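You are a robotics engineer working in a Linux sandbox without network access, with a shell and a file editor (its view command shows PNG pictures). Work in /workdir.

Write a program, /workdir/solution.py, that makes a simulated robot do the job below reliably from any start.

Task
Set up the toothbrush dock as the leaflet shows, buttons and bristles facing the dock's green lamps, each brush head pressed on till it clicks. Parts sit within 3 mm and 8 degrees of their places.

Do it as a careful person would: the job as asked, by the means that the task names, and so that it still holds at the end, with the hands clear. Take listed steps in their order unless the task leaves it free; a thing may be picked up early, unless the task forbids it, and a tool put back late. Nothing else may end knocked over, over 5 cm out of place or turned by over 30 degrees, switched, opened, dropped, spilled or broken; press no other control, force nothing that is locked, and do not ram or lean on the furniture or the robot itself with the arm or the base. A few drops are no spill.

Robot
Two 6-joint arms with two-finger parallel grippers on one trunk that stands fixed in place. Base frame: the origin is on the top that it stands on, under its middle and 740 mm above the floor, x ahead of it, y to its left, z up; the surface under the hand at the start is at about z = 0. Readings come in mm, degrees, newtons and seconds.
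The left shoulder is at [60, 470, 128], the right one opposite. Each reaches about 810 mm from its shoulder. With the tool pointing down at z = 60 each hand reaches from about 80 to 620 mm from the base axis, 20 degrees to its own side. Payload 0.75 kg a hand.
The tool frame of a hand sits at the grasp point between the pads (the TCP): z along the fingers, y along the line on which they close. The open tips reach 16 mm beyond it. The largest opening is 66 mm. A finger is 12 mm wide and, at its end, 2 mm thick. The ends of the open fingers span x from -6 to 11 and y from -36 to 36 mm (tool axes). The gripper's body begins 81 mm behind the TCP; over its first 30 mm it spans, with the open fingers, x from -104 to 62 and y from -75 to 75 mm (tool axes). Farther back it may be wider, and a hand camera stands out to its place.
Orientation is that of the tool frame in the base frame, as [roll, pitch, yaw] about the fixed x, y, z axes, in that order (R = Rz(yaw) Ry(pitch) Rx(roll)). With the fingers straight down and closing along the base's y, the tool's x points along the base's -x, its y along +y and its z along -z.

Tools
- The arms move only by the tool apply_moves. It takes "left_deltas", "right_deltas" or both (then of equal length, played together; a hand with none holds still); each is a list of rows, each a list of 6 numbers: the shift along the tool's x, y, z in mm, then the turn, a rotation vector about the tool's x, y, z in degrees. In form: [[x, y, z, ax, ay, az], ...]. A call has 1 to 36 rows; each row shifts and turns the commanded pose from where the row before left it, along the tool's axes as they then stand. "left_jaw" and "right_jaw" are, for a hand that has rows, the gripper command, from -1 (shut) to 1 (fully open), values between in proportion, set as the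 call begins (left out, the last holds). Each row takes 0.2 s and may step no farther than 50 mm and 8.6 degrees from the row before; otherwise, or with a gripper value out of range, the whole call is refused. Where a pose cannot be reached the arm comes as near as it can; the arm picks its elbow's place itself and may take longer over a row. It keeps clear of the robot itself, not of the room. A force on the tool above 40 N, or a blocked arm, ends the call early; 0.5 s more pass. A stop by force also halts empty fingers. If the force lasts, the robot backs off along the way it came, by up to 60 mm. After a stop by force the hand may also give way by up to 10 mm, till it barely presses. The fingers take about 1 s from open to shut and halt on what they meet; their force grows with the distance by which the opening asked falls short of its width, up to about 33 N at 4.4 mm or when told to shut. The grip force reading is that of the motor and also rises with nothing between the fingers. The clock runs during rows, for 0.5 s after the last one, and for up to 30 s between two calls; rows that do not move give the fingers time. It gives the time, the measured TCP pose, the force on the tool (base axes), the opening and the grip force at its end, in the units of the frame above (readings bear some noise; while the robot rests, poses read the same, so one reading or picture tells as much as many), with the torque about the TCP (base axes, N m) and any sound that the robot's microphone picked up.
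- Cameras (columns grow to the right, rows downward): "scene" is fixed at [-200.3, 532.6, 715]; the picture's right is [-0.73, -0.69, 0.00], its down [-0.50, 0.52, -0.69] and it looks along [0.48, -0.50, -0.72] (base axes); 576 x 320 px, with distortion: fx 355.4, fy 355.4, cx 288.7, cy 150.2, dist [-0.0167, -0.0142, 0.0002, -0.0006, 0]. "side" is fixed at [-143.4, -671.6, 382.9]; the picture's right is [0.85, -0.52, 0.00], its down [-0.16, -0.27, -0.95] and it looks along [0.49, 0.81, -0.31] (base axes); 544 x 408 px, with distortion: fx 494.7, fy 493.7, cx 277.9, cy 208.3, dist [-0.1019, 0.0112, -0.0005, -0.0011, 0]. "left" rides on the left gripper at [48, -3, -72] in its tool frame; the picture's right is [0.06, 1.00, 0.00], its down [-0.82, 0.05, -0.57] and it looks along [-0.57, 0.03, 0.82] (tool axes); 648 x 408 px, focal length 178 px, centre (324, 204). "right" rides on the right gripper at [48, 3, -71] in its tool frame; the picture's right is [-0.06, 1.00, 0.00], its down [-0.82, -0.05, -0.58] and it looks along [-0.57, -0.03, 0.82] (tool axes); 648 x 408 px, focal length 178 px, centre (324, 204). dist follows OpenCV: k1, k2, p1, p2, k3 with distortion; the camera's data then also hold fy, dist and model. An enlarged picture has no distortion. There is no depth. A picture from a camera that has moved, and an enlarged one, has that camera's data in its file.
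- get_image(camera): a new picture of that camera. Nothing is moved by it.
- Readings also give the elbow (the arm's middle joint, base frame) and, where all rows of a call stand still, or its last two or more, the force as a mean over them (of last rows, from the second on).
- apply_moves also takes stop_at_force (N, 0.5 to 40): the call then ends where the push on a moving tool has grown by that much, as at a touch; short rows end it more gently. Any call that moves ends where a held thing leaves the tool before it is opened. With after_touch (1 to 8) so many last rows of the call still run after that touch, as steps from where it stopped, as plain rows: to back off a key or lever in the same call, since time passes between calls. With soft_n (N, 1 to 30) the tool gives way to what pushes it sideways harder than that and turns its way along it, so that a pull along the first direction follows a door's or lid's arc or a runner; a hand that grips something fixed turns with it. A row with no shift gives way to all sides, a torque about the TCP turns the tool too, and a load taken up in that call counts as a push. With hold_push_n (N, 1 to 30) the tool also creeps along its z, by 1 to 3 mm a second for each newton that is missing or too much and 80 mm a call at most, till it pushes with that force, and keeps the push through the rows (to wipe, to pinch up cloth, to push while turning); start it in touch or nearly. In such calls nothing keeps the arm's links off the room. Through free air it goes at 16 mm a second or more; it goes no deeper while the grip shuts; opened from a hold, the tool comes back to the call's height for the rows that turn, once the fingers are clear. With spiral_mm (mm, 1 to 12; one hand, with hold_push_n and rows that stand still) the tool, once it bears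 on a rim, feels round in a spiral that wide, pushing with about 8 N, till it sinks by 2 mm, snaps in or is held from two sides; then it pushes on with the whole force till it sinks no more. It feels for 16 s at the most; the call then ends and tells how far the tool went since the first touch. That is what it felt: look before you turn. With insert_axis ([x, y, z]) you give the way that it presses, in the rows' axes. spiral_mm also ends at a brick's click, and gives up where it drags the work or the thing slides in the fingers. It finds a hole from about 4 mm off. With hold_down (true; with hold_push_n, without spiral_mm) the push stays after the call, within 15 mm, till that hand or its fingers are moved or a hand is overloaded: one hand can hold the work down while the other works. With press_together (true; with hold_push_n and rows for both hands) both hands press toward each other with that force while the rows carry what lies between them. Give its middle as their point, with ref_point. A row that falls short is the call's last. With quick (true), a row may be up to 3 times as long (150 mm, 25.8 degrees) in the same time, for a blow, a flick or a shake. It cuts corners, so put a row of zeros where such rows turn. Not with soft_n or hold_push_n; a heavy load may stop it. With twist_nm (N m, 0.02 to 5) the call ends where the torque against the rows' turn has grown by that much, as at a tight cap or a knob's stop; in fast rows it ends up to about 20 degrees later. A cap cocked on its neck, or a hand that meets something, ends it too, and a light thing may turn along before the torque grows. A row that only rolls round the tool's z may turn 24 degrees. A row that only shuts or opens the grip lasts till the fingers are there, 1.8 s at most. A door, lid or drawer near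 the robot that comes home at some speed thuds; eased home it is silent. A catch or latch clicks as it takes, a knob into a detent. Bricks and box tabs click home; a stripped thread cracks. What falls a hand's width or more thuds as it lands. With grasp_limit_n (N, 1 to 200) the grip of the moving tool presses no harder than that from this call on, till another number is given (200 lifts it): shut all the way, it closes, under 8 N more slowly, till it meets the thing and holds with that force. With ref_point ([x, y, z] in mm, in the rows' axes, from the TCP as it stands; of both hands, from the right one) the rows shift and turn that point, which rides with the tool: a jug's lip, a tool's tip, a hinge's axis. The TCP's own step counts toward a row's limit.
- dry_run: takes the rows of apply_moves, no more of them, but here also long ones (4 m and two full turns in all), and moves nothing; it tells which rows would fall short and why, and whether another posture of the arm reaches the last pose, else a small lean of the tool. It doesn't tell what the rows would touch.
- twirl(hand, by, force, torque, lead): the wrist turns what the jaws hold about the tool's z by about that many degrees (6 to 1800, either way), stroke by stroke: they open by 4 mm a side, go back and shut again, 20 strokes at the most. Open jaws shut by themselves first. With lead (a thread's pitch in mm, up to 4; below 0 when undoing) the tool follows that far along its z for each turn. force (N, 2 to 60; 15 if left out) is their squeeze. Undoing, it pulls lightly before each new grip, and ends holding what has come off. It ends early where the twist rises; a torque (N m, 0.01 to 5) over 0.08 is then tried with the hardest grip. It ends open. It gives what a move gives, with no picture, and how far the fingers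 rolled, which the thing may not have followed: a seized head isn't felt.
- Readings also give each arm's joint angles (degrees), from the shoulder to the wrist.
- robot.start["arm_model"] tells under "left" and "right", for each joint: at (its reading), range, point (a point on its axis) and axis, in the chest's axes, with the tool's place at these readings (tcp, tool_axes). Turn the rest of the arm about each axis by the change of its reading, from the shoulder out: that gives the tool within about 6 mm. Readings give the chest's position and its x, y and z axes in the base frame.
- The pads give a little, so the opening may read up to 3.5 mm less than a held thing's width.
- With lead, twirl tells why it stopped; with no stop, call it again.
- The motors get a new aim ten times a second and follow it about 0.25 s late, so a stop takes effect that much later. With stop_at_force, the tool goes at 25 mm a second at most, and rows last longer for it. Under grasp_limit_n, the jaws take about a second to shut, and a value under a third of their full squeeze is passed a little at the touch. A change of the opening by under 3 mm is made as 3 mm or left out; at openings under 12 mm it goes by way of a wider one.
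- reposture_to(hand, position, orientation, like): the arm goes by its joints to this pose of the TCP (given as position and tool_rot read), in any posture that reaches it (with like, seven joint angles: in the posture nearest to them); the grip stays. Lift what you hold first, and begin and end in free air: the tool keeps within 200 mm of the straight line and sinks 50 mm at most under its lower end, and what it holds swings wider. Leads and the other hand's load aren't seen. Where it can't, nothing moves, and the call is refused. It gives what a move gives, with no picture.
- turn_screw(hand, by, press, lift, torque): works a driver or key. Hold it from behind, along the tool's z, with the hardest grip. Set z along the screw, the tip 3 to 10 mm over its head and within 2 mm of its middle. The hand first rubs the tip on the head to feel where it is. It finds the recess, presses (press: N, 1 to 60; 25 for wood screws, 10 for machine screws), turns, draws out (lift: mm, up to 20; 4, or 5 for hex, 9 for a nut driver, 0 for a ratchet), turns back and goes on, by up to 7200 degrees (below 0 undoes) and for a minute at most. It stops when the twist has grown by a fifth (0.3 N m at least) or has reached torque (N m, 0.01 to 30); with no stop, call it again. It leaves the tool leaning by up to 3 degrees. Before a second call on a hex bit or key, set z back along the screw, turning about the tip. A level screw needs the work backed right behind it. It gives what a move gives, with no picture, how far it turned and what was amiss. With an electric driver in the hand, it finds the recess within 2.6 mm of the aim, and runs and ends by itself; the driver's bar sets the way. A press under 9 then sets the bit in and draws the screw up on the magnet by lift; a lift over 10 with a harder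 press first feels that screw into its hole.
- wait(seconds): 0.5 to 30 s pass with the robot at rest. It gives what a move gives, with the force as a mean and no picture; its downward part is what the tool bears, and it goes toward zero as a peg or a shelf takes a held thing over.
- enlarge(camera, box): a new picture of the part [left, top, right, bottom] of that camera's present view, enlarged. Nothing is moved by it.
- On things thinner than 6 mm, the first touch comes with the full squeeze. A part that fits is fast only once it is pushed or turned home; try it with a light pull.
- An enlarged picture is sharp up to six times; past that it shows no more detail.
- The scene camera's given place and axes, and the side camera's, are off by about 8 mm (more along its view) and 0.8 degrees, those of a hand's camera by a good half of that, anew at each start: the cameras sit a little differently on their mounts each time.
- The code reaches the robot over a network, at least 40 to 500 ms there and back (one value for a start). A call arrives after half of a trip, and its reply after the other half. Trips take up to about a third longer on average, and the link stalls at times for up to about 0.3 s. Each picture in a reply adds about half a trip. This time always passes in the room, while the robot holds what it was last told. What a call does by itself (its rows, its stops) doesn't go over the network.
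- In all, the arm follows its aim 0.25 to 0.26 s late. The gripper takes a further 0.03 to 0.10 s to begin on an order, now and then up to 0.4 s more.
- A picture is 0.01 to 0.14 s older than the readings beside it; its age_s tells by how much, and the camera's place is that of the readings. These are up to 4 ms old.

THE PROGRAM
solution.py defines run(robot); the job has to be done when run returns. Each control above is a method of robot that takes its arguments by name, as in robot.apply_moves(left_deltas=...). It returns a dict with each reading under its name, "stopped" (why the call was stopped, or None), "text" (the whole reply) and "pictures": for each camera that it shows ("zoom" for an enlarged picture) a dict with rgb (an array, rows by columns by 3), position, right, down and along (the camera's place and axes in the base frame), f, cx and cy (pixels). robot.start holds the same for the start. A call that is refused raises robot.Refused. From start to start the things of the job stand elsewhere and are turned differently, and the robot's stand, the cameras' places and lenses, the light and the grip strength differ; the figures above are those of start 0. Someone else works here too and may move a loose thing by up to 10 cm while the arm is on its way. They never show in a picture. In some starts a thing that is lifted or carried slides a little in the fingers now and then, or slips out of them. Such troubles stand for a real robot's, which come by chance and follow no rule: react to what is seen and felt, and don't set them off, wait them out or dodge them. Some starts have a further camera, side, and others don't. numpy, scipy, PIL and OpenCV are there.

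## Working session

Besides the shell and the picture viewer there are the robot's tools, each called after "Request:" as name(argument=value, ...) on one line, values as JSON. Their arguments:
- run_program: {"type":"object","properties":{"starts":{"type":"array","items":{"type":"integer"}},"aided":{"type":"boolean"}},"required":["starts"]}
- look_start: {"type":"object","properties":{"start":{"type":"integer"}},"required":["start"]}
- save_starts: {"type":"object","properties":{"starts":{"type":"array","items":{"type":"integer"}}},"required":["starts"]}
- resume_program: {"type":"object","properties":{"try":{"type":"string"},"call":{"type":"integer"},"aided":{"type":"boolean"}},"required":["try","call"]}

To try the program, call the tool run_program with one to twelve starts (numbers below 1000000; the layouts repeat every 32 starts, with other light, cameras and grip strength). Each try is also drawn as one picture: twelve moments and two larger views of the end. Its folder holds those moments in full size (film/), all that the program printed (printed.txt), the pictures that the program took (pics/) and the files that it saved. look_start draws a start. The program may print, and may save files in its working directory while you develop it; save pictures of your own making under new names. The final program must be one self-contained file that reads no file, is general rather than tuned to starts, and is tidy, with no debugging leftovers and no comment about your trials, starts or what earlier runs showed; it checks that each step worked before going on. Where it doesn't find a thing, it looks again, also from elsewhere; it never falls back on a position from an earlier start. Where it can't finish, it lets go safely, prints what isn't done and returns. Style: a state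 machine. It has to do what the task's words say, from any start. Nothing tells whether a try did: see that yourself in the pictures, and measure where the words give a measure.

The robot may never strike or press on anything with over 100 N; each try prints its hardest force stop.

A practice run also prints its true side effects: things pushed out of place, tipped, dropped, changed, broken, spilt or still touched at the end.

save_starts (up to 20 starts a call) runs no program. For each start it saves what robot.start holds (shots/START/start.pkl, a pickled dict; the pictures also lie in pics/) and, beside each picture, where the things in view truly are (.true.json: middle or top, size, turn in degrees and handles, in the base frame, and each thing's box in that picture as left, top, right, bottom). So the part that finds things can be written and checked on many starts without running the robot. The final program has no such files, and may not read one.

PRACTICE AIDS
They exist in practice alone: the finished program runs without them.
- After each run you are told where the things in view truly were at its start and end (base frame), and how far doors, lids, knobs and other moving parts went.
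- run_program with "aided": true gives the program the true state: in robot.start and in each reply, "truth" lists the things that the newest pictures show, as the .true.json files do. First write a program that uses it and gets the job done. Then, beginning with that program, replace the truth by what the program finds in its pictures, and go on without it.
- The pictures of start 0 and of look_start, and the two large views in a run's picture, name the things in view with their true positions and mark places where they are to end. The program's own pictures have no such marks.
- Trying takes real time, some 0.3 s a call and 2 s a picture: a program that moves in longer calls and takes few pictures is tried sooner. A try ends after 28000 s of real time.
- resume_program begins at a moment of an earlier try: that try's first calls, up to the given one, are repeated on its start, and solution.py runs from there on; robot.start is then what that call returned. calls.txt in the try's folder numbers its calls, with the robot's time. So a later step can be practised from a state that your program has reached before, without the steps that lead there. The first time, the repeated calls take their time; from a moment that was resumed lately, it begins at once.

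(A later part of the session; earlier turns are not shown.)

View /workdir/runs/022_start5/film.png

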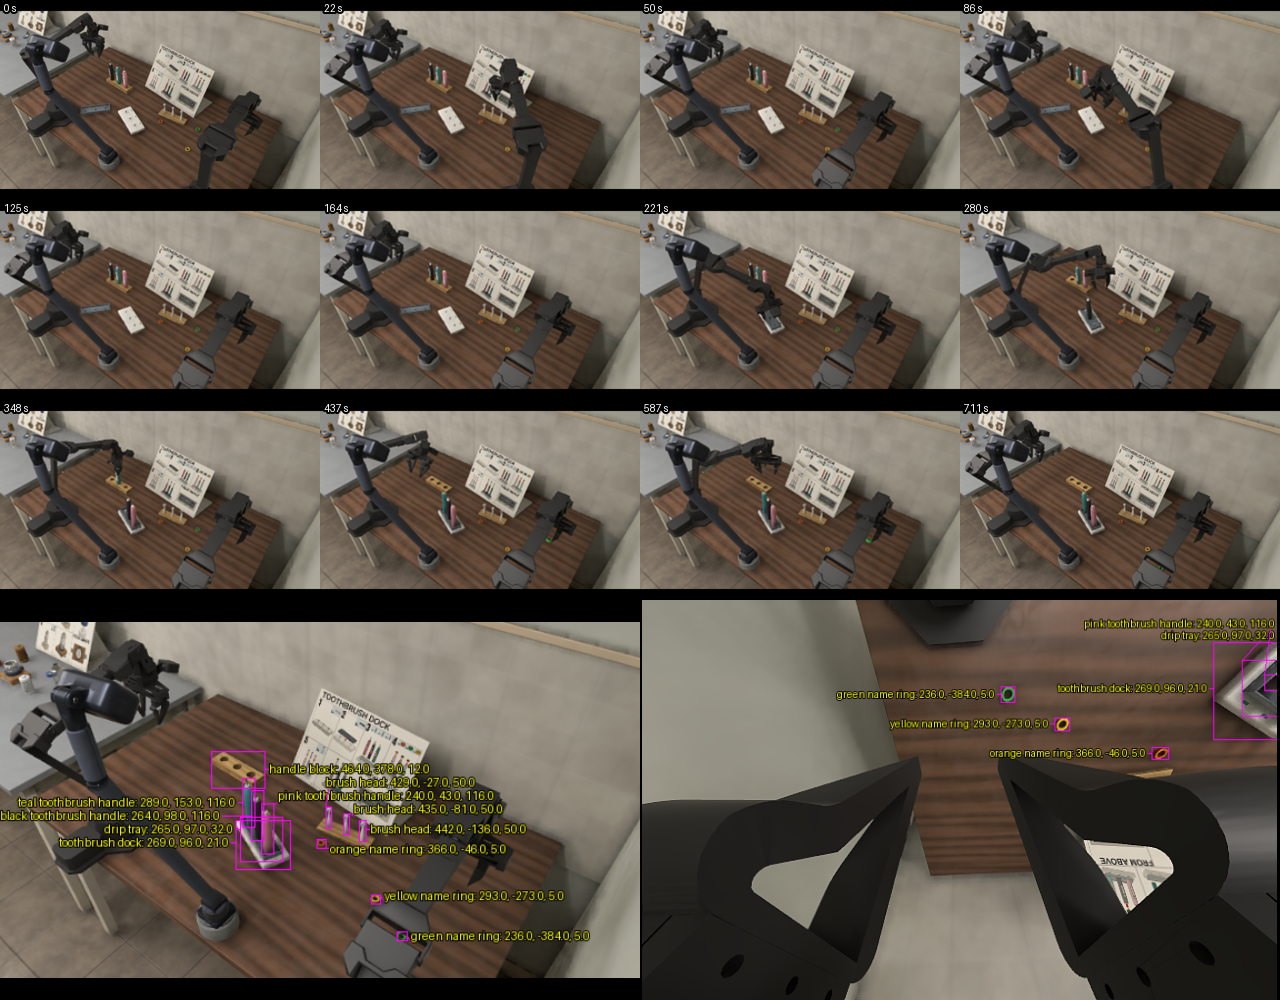

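```bash
cd /workdir/dev; wc -l m*.py; ls; ls ../runs | tail -20
```

```text
     3 m0_dev.py
   183 m1_kin.py
   157 m2_shape.py
   181 m3_edge.py
   194 m4_parts.py
   224 m5_arm.py
   307 m6_space.py
   310 m7_eyes.py
   614 m8_job.py
    15 mont.py
  2188 total
bak1
black.pkl
build.py
dbg.py
dev_trace.py
ds.py
e1.py
e2.py
e3.py
e4.py
e5.py
e6.py
e7.py
ed.py
fl.sh
head.txt
heads.pkl
layouts.py
lg.sh
m0_dev.py
m1_kin.py
m2_shape.py
m3_edge.py
m4_parts.py
m5_arm.py
m6_space.py
m7_eyes.py
m8_job.py
mont.py
old_m1.py
old_m8.py
p1.py
p2.py
p3.py
p4.py
p5.py
probe2.py
probe_lib.py
rf.py
sm.sh
t1.py
t10.py
t11.py
t12.py
t13.py
t14.py
t15.py
t16.py
t17.py
t18.py
t19.py
t2.py
t20.py
t21.py
t3.py
t4.py
t5.py
t6.py
t7.py
t8.py
t9.py
vf.py
x1.py
x2.py
x3.py
009_start0
010_start0
011_start0
012_start3
013_start0
014_start0
015_start0
016_start0
017_start0
018_start0
019_start0
020_start0
021_start0
021_start4
021_start5
021_start7
022_start0
022_start4
022_start5
022_start7
```

```bash
cd /workdir/dev; cat m8_job.py
```

```text
from m7_eyes import *  # BUILD-DROP
from contextlib import suppress  # BUILD-TOP
from enum import Enum  # BUILD-TOP
# ---------------------------------------------------------------- the job, as a state machine

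State = Enum("State", "RAISE_HANDS SURVEY CHOOSE PICK CARRY SET_DOWN ALIGN INSERT PRESS TURN RELEASE CHECK RECOVER PUT_ASIDE VERIFY LET_GO PARK DONE")

# places to look at the table from, for the left hand: x, y, z, heading, tilt; a list for each attempt
LOOKOUTS = (((290, 230, 320, 180, 0), (225, 270, 305, 180, 26), (330, 240, 320, 180, -14)),
            ((200, 160, 290, 150, 16), (330, 400, 320, 90, -15), (330, 140, 310, -150, -15)),
            ((180, 330, 310, -120, 10), (260, 110, 300, 100, 0), (350, 330, 320, 180, -12)))
PARKING = (250, 470, 300, 180, 0)
ENTRY = {"tray": POST_TOP - DOCK_TOP, "handle": POST_TOP - DOCK_TOP - TRAY_FLOOR, "ring": COLLAR_TOP - SHOULDER_TOP, "head": SHAFT_TOP - COLLAR_TOP}
AIM_WITHIN = {"tray": 0.6, "handle": 0.8, "ring": 0.9, "head": 0.6}
CARRY_RISE = 48.0
SEATED_WITHIN = {"tray": (5.0, 2.5), "handle": (6.0, 4.0), "ring": (4.0, 8.0), "head": (8.0, 8.0)}   # height and lean; a part that is caught stands well above
SHAFT_GRIP = 21.0   # height over its seat from which a head may grip the shaft
MOST_FORCE = 32.0
HANDLE_TOP = box_corners((36, 36, 70), (0, 0, 140))
MOST_FAILURES, MOST_MISHAPS = 8, 30


class Lost(Exception):
    """A thing isn't where it was last seen."""


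class Step:
    """A part and its seat on the thing beneath it."""

    def __init__(self, part, base, offset, needs):
        self.part, self.base, self.offset, self.needs = part, base, pose(offset), needs
        self.focus = HANDLE_TOP if base.kind == "handle" else None
        self.seated, self.done, self.clicked = False, False, False
        self.twist = 0.0   # by which a seated handle and its head are turned off the lamps
        self.failures, self.full_presses, self.barred = 0, 0, []

    @property
    def seat(self):
        return self.base.T @ self.offset

    @property
    def ready(self):
        return self.base.T is not None and all(need.done for need in self.needs)

    @property
    def on_base(self):
        off = (inv(self.seat) @ self.part.T)[:3, 3] if self.base.T is not None else np.full(3, np.inf)
        return np.linalg.norm(off[:2]) < 8 and -14 < off[2] < ENTRY[self.part.kind] + 4

    def judge(self):
        """Decides from the poses of part and base, as one camera has just seen them, whether the step is done."""
        part, base, off = self.part, self.base, inv(self.seat) @ self.part.T
        height, lean = SEATED_WITHIN[part.kind]
        self.clicked = self.clicked and self.on_base
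        pressed = part.kind != "head" or self.clicked or self.full_presses > 1 and off[2, 3] < 2.5
        self.done = self.seated = self.on_base and off[2, 3] < height and lean_of(off) < lean and pressed
        part.rests_on = base if self.on_base else None
        part.level = base.level + self.offset[2, 3] if self.seated and base.level is not None else None
        base.riders.pop(part, None)
        if self.seated and base.kind == "handle":
            base.riders[part] = self.offset @ upright(0, 0, 0, yaw_of(off))
        if self.seated and part.kind == "handle":
            turns = [yaw_of(off @ offset) for piece, offset in part.pieces if piece.kind != "ring"]
            self.twist = (min(turns) + max(turns)) / 2
            self.done = np.abs(turns).max() < min(3.5 + self.failures, 7.0) or abs(self.twist) < 2
        trace("judge", self.part.name, six(off), self.done, self.twist)  # DEV


class Job:
    def __init__(self, robot):
        self.robot = robot
        self.arms = [Arm(robot, side) for side in ("left", "right")]
        self.dock, self.leaflet, tray = make_dock(), make_leaflet(), make_tray()
        block, board = make_holders()
        layers = [[Step(tray, self.dock, (0, POST_Y, DOCK_TOP), [])], [], [], []]
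        for number, k in enumerate((1, 0, 2)):
            handle, ring, head = make_handle(BRUSHES[k][0]), make_ring(BRUSHES[k][1]), make_head(number + 1)
            handle.holder, head.holder = block, board
            layers[1].append(Step(handle, self.dock, ((k - 1) * POST_PITCH, POST_Y, DOCK_TOP + TRAY_FLOOR), layers[0]))
            layers[2].append(Step(ring, handle, (0, 0, SHOULDER_TOP), layers[1][-1:]))
            layers[3].append(Step(head, handle, (0, 0, COLLAR_TOP), layers[2][-1:]))
        self.steps = sum(layers, [])
        self.things = [make_pole(), self.dock, self.leaflet, board, block] + [step.part for step in self.steps]
        self.eyes = Eyes(robot, self.arms, self.things)
        self.step, self.plan, self.goal_turn = None, None, EYE
        self.searching, self.parked = True, set()
        self.mishaps = self.reviews = self.carries = 0

    def run(self, state=State.RAISE_HANDS):
        while state is not State.DONE:
            trace_state(self, state)  # DEV
            try:
                state = getattr(self, state.name.lower())()
            except Lost as lost:
                trace("LOST", lost.args[0].name)  # DEV
                self.forget(lost.args[0])
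                state = self.after_mishap(state)
            except Exception as trouble:
                trace_trouble(trouble)  # DEV
                state = self.after_mishap(state)
        left = [step.part.name for step in self.steps if not step.done]
        print("Not in place: " + ", ".join(left) if left else "The dock is set up.")

    def after_mishap(self, state):
        self.mishaps += 1
        if self.step:
            self.step.failures += 1
        if state in (State.LET_GO, State.PARK):
            return State.PARK if state is State.LET_GO else State.DONE
        return State.RECOVER if self.mishaps < MOST_MISHAPS else State.LET_GO

    # ------------------------------------------------------------ moving about

    def other(self, arm):
        return self.arms[1 - self.arms.index(arm)]

    def placed(self, but=None):
        """The things with their poses; one that is lost still counts as being where it was."""
        poses = [(thing, thing.was if thing.T is None else thing.T) for thing in self.things if thing is not but and not thing.rides]
        return [(thing, T) for thing, T in poses if T is not None]

    def space(self, arm):
        """The arm's room; while things are being sought, it keeps above all that they might fill."""
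        placed, floor = self.placed(but=arm.load), 0.0
        if self.searching and not arm.load:
            floor = max([thing.top + 25 for thing in self.things if thing.T is None and thing is not self.leaflet], default=0.0)
            if self.leaflet.T is None:
                placed += [(self.leaflet, upright(520, y, 0, -90)) for y in (-200, 200)]
        return Space(arm, self.other(arm), placed, floor)

    def lookout(self, arm, place):
        x, y, z, heading, tilt = place
        side = np.sign(SHOULDER[arm.side][1])
        return arm.joints_for(pose((x, side * y, z), tool_down(side * heading, tilt)))

    def go(self, arm, q, opening=None):
        """Travels to these joint angles, with the other arm parked."""
        if joint_room(q) < -0.4:
            raise Interrupted("the place is out of reach")
        self.make_room(arm)
        self.travel(arm, q, opening)

    def make_room(self, arm):
        other = self.other(arm)
        if other not in self.parked:
            self.travel(other, self.lookout(other, PARKING))
            self.parked.add(other)

    def travel(self, arm, q, opening=None):
        route = self.space(arm).route(arm.goal, q, max(arm.opening, opening or 0), load_balls(arm))
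        if route is None:
            raise Interrupted("there is no free way")
        self.parked.discard(arm)
        arm.travel(route, 24.0 if arm.load else 36.0, opening=opening)

    @staticmethod
    def rise(arm, height, pace=15.0):
        """Goes straight up, as far as the arm reaches."""
        path = arm.joints_for(shifted(arm.tool_at(arm.goal), np.outer(np.linspace(0, height, 2 + int(abs(height) / pace))[1:], UP)))
        path = path[np.cumprod(joint_room(path) > min(joint_room(arm.goal), 0) - 0.3) > 0]
        if height > 1 and len(path):
            arm.travel(path, 1.1 * pace)

    # ------------------------------------------------------------ finding things

    def cargo(self, thing):
        """All that stands on a thing."""
        return [piece for other in self.things if other.rests_on is thing for piece in [other] + self.cargo(other)]

    def forget(self, thing):
        """Marks a thing as not found, with all that it stood on or under, since they may have moved together."""
        while thing.rests_on:
            thing = thing.rests_on
        lost = [piece for piece in [thing] + self.cargo(thing) if piece.T is not None]
        for piece in lost:
            piece.was, piece.T = piece.T, None
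            piece.mark = piece.last_view = piece.level = None
            if not any(rider.kind == "head" for rider in piece.riders):
                piece.riders = {}
        for step in self.steps:
            if step.part in lost and not step.part.rides:
                step.done = step.seated = False

    def look_around(self, attempt):
        views = []
        for arm in self.arms:
            for place in LOOKOUTS[attempt] if not arm.load else ():
                q = self.lookout(arm, place)
                if joint_room(q) > 0 and self.space(arm).gaps(q[None], FULL_OPENING).min() > 8:
                    self.go(arm, q, FULL_OPENING)
                    views.append(self.eyes.picture(arm))
        return views

    def evidence(self, thing, views):
        for pic in views:
            pic.camera = pic.arm.camera_at(pic.q)
        cargo = self.cargo(thing) + [other for other in self.things if other.holder is thing and other.T is None]
        return Evidence(views, thing, [other for other in self.eyes.known(but=thing) if other is not thing.holder], cargo)

    def visit(self, arm, thing, T, facing=None, fresh=False):
        """Takes the arm's camera to where it sees a thing well."""
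        self.make_room(arm)
        for q in self.eyes.viewpoints(self.space(arm), thing, T, facing, fresh)[:4]:
            with suppress(Interrupted):
                self.travel(arm, q)
                return True
        return False

    def arms_near(self, T):
        """The arms with empty hands, the nearer first."""
        return sorted((arm for arm in self.arms if not arm.load), key=lambda arm: np.linalg.norm(T[:3, 3] - SHOULDER[arm.side]))

    def inspect(self, thing, T, arms):
        """Looks closely at where a thing is guessed to be; if its outline fits, it is found, and the arm is returned."""
        standing, sightings, misses = lean_of(T) < 40, [], 0
        cov = loose_spread(T, 9, 4) if thing.kind == "leaflet" else loose_spread(T, 4, 4, *((0.5, 0.4) if standing else (2, 3)))
        front = -T[:3, 1] if thing.rests_on or T[:2, 1] @ T[:2, 3] > 0 else T[:3, 1]
        for attempt in range(6):
            arm, fit = arms[attempt // 2 % len(arms)], None
            if self.visit(arm, thing, T, front if thing.kind == "handle" and standing else None, attempt > 0):
                fit, pic, faced = self.eyes.identify(arm, thing, T, cov)
            if fit:
                sightings.append((faced, fit, pic))
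                T, front = fit.T, -fit.T[:3, 1] if faced else spin(2, 120.0) @ front
            misses += fit is None
            if fit and (faced > 0.75 or not standing) or misses == (3 if thing.rests_on else 2):
                break
        if not sightings:
            return None
        _, fit, pic = max(sightings, key=lambda sighting: sighting[0])
        thing.put(fit.T)
        thing.last_view = pic.arm, pic.q
        if thing.kind in ("dock", "holder"):
            thing.mark, thing.level = self.eyes.calibration.add(pic.arm, pic.q, fit), 0.0
            self.update_marks()
        return arm

    def update_marks(self):
        for thing in self.things:
            if thing.mark is not None:
                thing.T = self.eyes.calibration.marks[thing.mark]

    def calibrate(self, arm):
        """Views the dock from new postures till the arm's errors are known; False if the dock is no longer there."""
        misses = 0
        while misses < 3 and sum(seen[0] is arm for seen in self.eyes.calibration.sightings) < 4:
            fit = None
            if self.visit(arm, self.dock, self.dock.T, fresh=True):
                fit, pic, _ = self.eyes.identify(arm, self.dock, self.dock.T, loose_spread(self.dock.T, 0.5, 0.2), self.dock.mark)
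            if fit and abs(wrap(yaw_of(fit.T) - yaw_of(self.dock.T))) < 25:
                self.eyes.calibration.add(arm, pic.q, fit, self.dock.mark)
                self.update_marks()
            else:
                misses += 1
        return misses < 3

    def find_dock_first(self, views):
        """Finds the dock before the arms are calibrated, when each picture has to stand by itself."""
        found = [(score, T, pic.arm) for pic in views for score, T in guesses(self.evidence(self.dock, [pic]))]
        for score, T, arm in sorted(found, key=lambda guess: -guess[0])[:5]:
            if self.inspect(self.dock, T, [arm]):
                if not (self.calibrate(arm) and self.calibrate(self.other(arm))):
                    self.forget(self.dock)
                return

    def is_free(self, thing, T):
        """Whether a thing can be here without cutting into another."""
        others = [(other, other.T) for other in self.eyes.known(but=thing) if other is not thing.holder and other.holder is not thing]
        return Space(self.arms[0], None, others).room_for(carry(T, thing.inner)[None], 0.0)[0] > 1

    def candidates(self, thing, views):
        """Poses at which to look for a thing: as it stood on what carried it, in its holder, then wherever its colour shows."""
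        support, holder = thing.rests_on, thing.holder
        if support and support.T is not None and support.was is not None:
            yield support.T @ inv(support.was) @ thing.was
        thing.rests_on, evidence = None, self.evidence(thing, views)
        if holder and holder.T is not None:
            yield from (T for score, T in evidence.best(holder.T @ np.array(holder.slots)) if self.is_free(thing, T))
        trace("guesses", thing.name, [(round(score, 2), six(T).round()) for score, T in guesses(evidence)])  # DEV
        yield from (T for score, T in guesses(evidence) if self.is_free(thing, T))
        thing.rests_on = support

    def find(self, thing, views):
        for T in self.candidates(thing, views):
            arm = self.inspect(thing, T, self.arms_near(T))
            if arm:
                holder = thing.holder
                in_holder = holder and holder.T is not None and np.linalg.norm((holder.T @ np.array(holder.slots) - thing.T)[:, :3, 3], axis=1).min() < 7
                thing.rests_on, level = (holder, holder.slots[0][2, 3]) if in_holder else (None, 0.0)
< truncated lines 290-292 >
...       if step.part is thing and step.on_base:
                        self.judge(step, arm)
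                return

    def remeasure(self, arm, thing, cov, focus=None):
        """Checks that a thing is where it was, and takes its place as this camera now sees it."""
        if not (self.eyes.measure(arm, thing, cov, focus) or self.eyes.measure(arm, thing, cov + loose_spread(thing.T, 6, 6))):
            raise Lost(thing)

    def see_load(self, arm):
        """Measures how the part sits in the fingers, and tells whether it has slid much."""
        before = arm.in_hand
        if not self.eyes.measure_load(arm):
            raise Interrupted("the part doesn't show in the fingers")
        return np.abs(six(inv(before) @ arm.in_hand)).max() > 4

    def judge(self, step, arm):
        """Judges a step whose part this arm has just measured."""
        self.eyes.measure(arm, step.base, loose_spread(step.base.T, 1.0, 0.7), step.focus)
        step.judge()

    def review(self, step, arms):
        """Judges a step anew from a good view of its part, and of the head that the part may carry."""
        arm = self.inspect(step.part, step.part.T, arms)
        if arm is None:
            raise Lost(step.part)
        for other in self.steps:
            head = other.part
            if head.kind == "head" and head in step.part.riders and self.eyes.measure(arm, head, loose_spread(head.T, 1.0, 4.0)):
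                other.judge()
        self.judge(step, arm)

    # ------------------------------------------------------------ states

    def raise_hands(self):
        for arm in self.arms:
            self.rise(arm, 310 - arm.tool[2, 3], 25.0)
        for arm in self.arms:
            arm.travel([self.lookout(arm, PARKING)], 36.0)
            self.parked.add(arm)
        for arm in self.arms:
            for place in LOOKOUTS[0]:
                self.go(arm, self.lookout(arm, place), FULL_OPENING)
                self.eyes.picture(arm)
                pics = []
                for opening in (FULL_OPENING, 24.0):
                    arm.set_opening(opening)
                    pics.append(self.eyes.picture(arm, carry(arm.tool, box_corners((14, opening + 24, 26), (3, 0, 4))), 12.0))
                if self.eyes.find_fingers(arm, pics):
                    break
        return State.SURVEY

    def survey(self):
        self.searching = True
        for attempt in range(len(LOOKOUTS)):
            views = self.look_around(attempt)
            if len(self.eyes.calibration.sightings) < 8:
                self.find_dock_first(views)
                if self.dock.T is None:
                    continue
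            for thing in self.things:
                if thing.T is None:
                    self.find(thing, views)
            if len(self.eyes.known()) == len(self.things):
                break
        self.searching = False
        trace_survey(self)  # DEV
        return self.going_on()

    def going_on(self):
        """The state from which to go on after an interruption."""
        if not any(arm.load for arm in self.arms):
            return State.CHOOSE
        if self.step.failures >= MOST_FAILURES + 3:
            return State.LET_GO
        return State.CARRY if self.step.ready and self.carries < 3 and self.step.failures < MOST_FAILURES else State.PUT_ASIDE

    def planner(self):
        part = self.step.part
        return Planner(self.arms, self.placed(but=part), part, self.step.seat if self.step.ready else None)

    def choose(self):
        """Takes the next step that is open and can be done, and plans the part's next move."""
        for self.step in self.steps:
            step = self.step
            if not step.done and step.failures < MOST_FAILURES and step.part.T is not None and step.ready:
                self.plan = self.planner().best(step.barred)
                if self.plan:
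                    trace_plan(self)  # DEV
                    return State.PICK
                step.failures = MOST_FAILURES
        self.step = self.plan = None
        return State.VERIFY

    def pick(self):
        part, plan, arm = self.step.part, self.plan, self.plan.arm
        self.step.barred.append((arm, plan.tool))
        self.go(arm, arm.joints_for(shifted(part.T @ plan.tool, RISE_OVER[part.kind] * UP)), plan.opening)
        self.remeasure(arm, part, loose_spread(part.T, 2.5, 3, 0.5, 0.6))
        if not np.isfinite(hand_cost(Space(arm, None, self.placed()), (part.T @ plan.tool)[None], np.array([plan.opening]), 20.0)[0]):
            raise Interrupted("the grasp no longer fits")
        arm.slide(shifted(part.T @ plan.tool, 10 * UP))
        arm.correct(0.6)
        for _ in range(3):
            arm.settle(part.T @ plan.tool, 0.9)
            self.remeasure(arm, part, loose_spread(part.T, 1.0, 1.5, 0.5, 0.4))
            off = six(inv(part.T @ plan.tool) @ arm.tool)
            trace("grasp off", off)  # DEV
            if np.abs(off[:3] / (1.5, 1.0, 2.0)).max() < 1:
                break
        if self.step.on_base:
            self.eyes.measure(arm, self.step.base, loose_spread(self.step.base.T, 1.0, 0.7), self.step.focus)
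        arm.set_opening(0.0)
        trace("grip", arm.opening, plan.width)  # DEV
        if not max(plan.width - 5, 0.3) < arm.opening < plan.width + 2.5:
            raise Interrupted("the fingers did not close on the part")
        in_hand = inv(arm.tool) @ part.T
        in_hand[1, 3] -= carry(in_hand, carry(plan.tool, PAD))[1]
        arm.load, arm.in_hand, arm.held_width = part, in_hand, arm.opening
        part.rests_on = part.mark = part.level = None
        self.goal_turn, self.carries = EYE, 0
        if self.step.on_base and (part.kind == "head" or self.step.seated and abs(self.step.twist) < 25):
            plan.spot = None
            return State.PRESS if part.kind == "head" else State.TURN
        self.step.seated = False
        self.rise(arm, CARRY_RISE, 10.0)
        self.see_load(arm)
        self.step.barred.pop()
        part.holder = None
        return State.CARRY

    def goal(self):
        """Where the part in the hand is to go."""
        return (self.step.seat if self.plan.spot is None else self.plan.spot) @ self.goal_turn

    def aim(self, height):
        """The tool's pose with the part so high over its goal."""
        return self.goal() @ pose(height * UP) @ inv(self.plan.arm.in_hand)

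    def height(self):
        """How high the part is over its goal."""
        return (inv(self.goal()) @ self.step.part.T)[2, 3]

    def stuck_on(self):
        """Whether the part in the hand is a head so far down its shaft that it would lift the handle."""
        step = self.step
        return step.part.kind == "head" and self.plan.spot is None and step.base.T is not None and self.height() < SHAFT_GRIP

    def carry(self):
        arm, part = self.plan.arm, self.step.part
        self.goal_turn, turns = EYE, likenesses_of(part)
        self.carries += 1
        tools = self.goal() @ turns @ inv(arm.in_hand)
        space = Space(arm, None, self.placed(but=part) + [(part, self.goal())])
        cost = hand_cost(space, tools, np.full(len(tools), self.plan.opening), CARRY_RISE)
        cost += np.linalg.norm((arm.joints_for(tools) - arm.goal) * JOINT_COST, axis=1) / 150
        if not np.isfinite(cost).any():
            self.carries += 3
            raise Interrupted("the part can't be placed as it is held")
        self.goal_turn = turns[cost.argmin()]
        self.go(arm, arm.joints_for(self.aim(CARRY_RISE)))
        return State.ALIGN if self.plan.spot is None else State.SET_DOWN

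    def put_aside(self):
        """Finds a spot on the table for a part that can't go to its seat as it is held."""
        self.step.barred.append((self.plan.arm, self.plan.tool))
        self.plan.spot = self.planner().spot_for(self.plan.arm, self.plan.opening)
        return State.LET_GO if self.plan.spot is None else State.CARRY

    def set_down(self):
        arm = self.plan.arm
        self.eyes.measure_load(arm)
        arm.slide(self.aim(16.0))
        arm.correct(0.6)
        arm.settle(self.aim(6.0), 1.0)
        for depth in (-3.0, -6.0, -9.0):
            arm.slide(self.aim(depth), pace=5.0)
            trace("set down", depth, self.height(), arm.force)  # DEV
            if self.height() > depth + 2.0:
                return State.RELEASE
        raise Interrupted("the part did not meet the table")

    def see_base(self, arm):
        self.remeasure(arm, self.step.base, loose_spread(self.step.base.T, 1.0, 0.7, 0.5, 0.4), self.step.focus)

    def peek(self, arm):
        """Moves aside as far as it takes for the camera to see the base past the part in the hand."""
        asides = np.vstack([[0, 0, 0], around(25, [0], 8), around(50, [0], 8)]) @ self.goal()[:3, :3].T
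        postures = arm.joints_for(shifted(self.aim(CARRY_RISE), asides))
        free = joint_room(postures) > 0.5
        free[free] = self.space(arm).gaps(postures[free], arm.opening, load_balls(arm)).min(1) > 10
        shown = [self.eyes.shows(arm, q, self.step.base, self.step.focus) if ok else 0 for q, ok in zip(postures, free)]
        best = np.argmax(np.minimum(shown, 120) - 0.7 * np.linalg.norm(asides, axis=1))
        trace("peek", shown, best)  # DEV
        if best:
            arm.travel([postures[best]], 15.0)

    def align(self):
        arm, step = self.plan.arm, self.step
        height, within = ENTRY[step.part.kind] + 4.0, AIM_WITHIN[step.part.kind]
        self.peek(arm)
        if self.see_load(arm) and self.carries < 3:
            return State.CARRY
        self.see_base(arm)
        arm.slide(self.aim(CARRY_RISE), self.aim(height + 10))
        arm.correct(0.6)
        for attempt in range(4):
            arm.settle(self.aim(height), within, arm.in_hand[:3, 3])
            if self.see_load(arm) and self.carries < 3:
                return State.CARRY
            if self.eyes.shows(arm, arm.q, step.base, step.focus) > 90:
                self.see_base(arm)
            off = six(inv(self.goal() @ pose(height * UP)) @ step.part.T)
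            trace("align", attempt, off)  # DEV
            if np.linalg.norm(off[:2]) < within + 0.15 * attempt and abs(off[2]) < 3 and np.abs(off[3:]).max() < 1 + 0.3 * attempt:
                break
        return State.INSERT

    def insert(self):
        arm, part = self.plan.arm, self.step.part
        for height in (ENTRY[part.kind] - 6.5, -2.5):
            arm.slide(self.aim(height), pace=4.0)
            trace("insert", height, self.height(), arm.force, arm.goal - arm.q)  # DEV
            if self.height() > max(height + 3.8, 2.5):
                raise Interrupted("the part does not go on")
            if part.kind == "head":
                return State.PRESS
        return State.RELEASE

    def press(self):
        """Pushes the head down its shaft, with no more force than keeps it going, till it clicks."""
        arm, seat, force = self.plan.arm, self.goal(), 0.0
        arm.heard_click = False
        while not arm.heard_click and force < MOST_FORCE and carry(inv(seat) @ arm.tool, PAD)[2] > 6.5:
            before = self.height()
            arm.push(self.aim(before - 2.5), -force * seat[:3, 2], seat[:3, 3])
            trace("press", force, six(inv(self.goal()) @ arm.load.T), arm.force, arm.heard_click, carry(inv(seat) @ arm.tool, PAD)[2], arm.opening)  # DEV
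            arm.correct(0.5, arm.joints_for(self.aim(self.height())))
            if self.height() > before - 1.5 and not arm.heard_click:
                force += 2.5
                if force in (7.5, 15.0):
                    self.eyes.measure_load(arm)
        self.step.full_presses += force >= MOST_FORCE
        return State.RELEASE

    def turn(self):
        """Twists a handle on its post till the brush faces the lamps."""
        arm = self.plan.arm
        arm.slide(turned_about(arm.tool_at(arm.goal), self.step.part.T[:3, 3], spin(2, -self.step.twist)), pace=5.0)
        return State.RELEASE

    def release(self):
        arm, step = self.plan.arm, self.step
        arm.relax()
        step.clicked |= arm.heard_click and self.stuck_on()
        off = inv(self.goal()) @ step.part.T
        step.part.put(self.goal() @ upright(0, 0, 0.0 if step.clicked else max(off[2, 3], 0), yaw_of(off)))
        step.part.rests_on, step.part.level = (step.base, None) if self.plan.spot is None else (None, 0.0)
        step.part.last_view, arm.load, arm.heard_click = (arm, arm.q), None, False
        arm.set_opening(self.plan.opening)
        self.rise(arm, RISE_OVER[step.part.kind], 12.0)
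        return State.CHECK

    def check(self):
        arm, step = self.plan.arm, self.step
        self.remeasure(arm, step.part, loose_spread(step.part.T, 1.5, 3.0, 1.5, 1.2))
        if self.plan.spot is None:
            if step.part.kind == "handle":
                self.review(step, [arm, self.other(arm)])
            else:
                self.judge(step, arm)
            step.failures += not step.done
        return State.CHOOSE

    def recover(self):
        """Gets the hands clear after a mishap, and goes on from what is left."""
        for arm in self.arms:
            if arm in self.parked:
                continue
            if arm.dropped:
                part, arm.load = arm.load, None
                self.forget(part)
                for piece in [part] + self.cargo(part):
                    piece.was = None
            if arm.load and self.stuck_on() and self.step.on_base:
                return State.RELEASE
            if not arm.load and self.plan and arm is self.plan.arm and arm.opening < self.plan.opening - 3:
                arm.set_opening(self.plan.opening)
            self.rise(arm, min(CARRY_RISE if arm.load else 90.0, 310 - arm.tool[2, 3]), 12.0)
        return State.SURVEY if len(self.eyes.known()) < len(self.things) else self.going_on()

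    def verify(self):
        """Looks the finished dock over, and opens again any step that no longer holds."""
        self.reviews += 1
        done = [step for step in self.steps if step.done]
        if not done or self.reviews > 3:
            return State.PARK
        for step in done:
            if step.base is self.dock:
                self.review(step, self.arms_near(self.dock.T))
        return State.PARK if all(step.done for step in done) else State.CHOOSE

    def let_go(self):
        """Lowers a part that can't be put anywhere else till it touches, and opens the fingers."""
        for arm in self.arms:
            if arm.load:
                part, arm.load = arm.load, None
                try:
                    arm.slide(shifted(arm.tool, -part.T[2, 3] * UP), pace=8.0, stop_at_force=8)
                except Interrupted:
                    arm.resync()
                arm.set_opening(self.plan.opening)
                self.rise(arm, 90.0)
        return State.PARK

    def park(self):
        for arm in self.arms:
            self.make_room(arm)
        return State.DONE


def run(robot):
    Job(robot).run()
```

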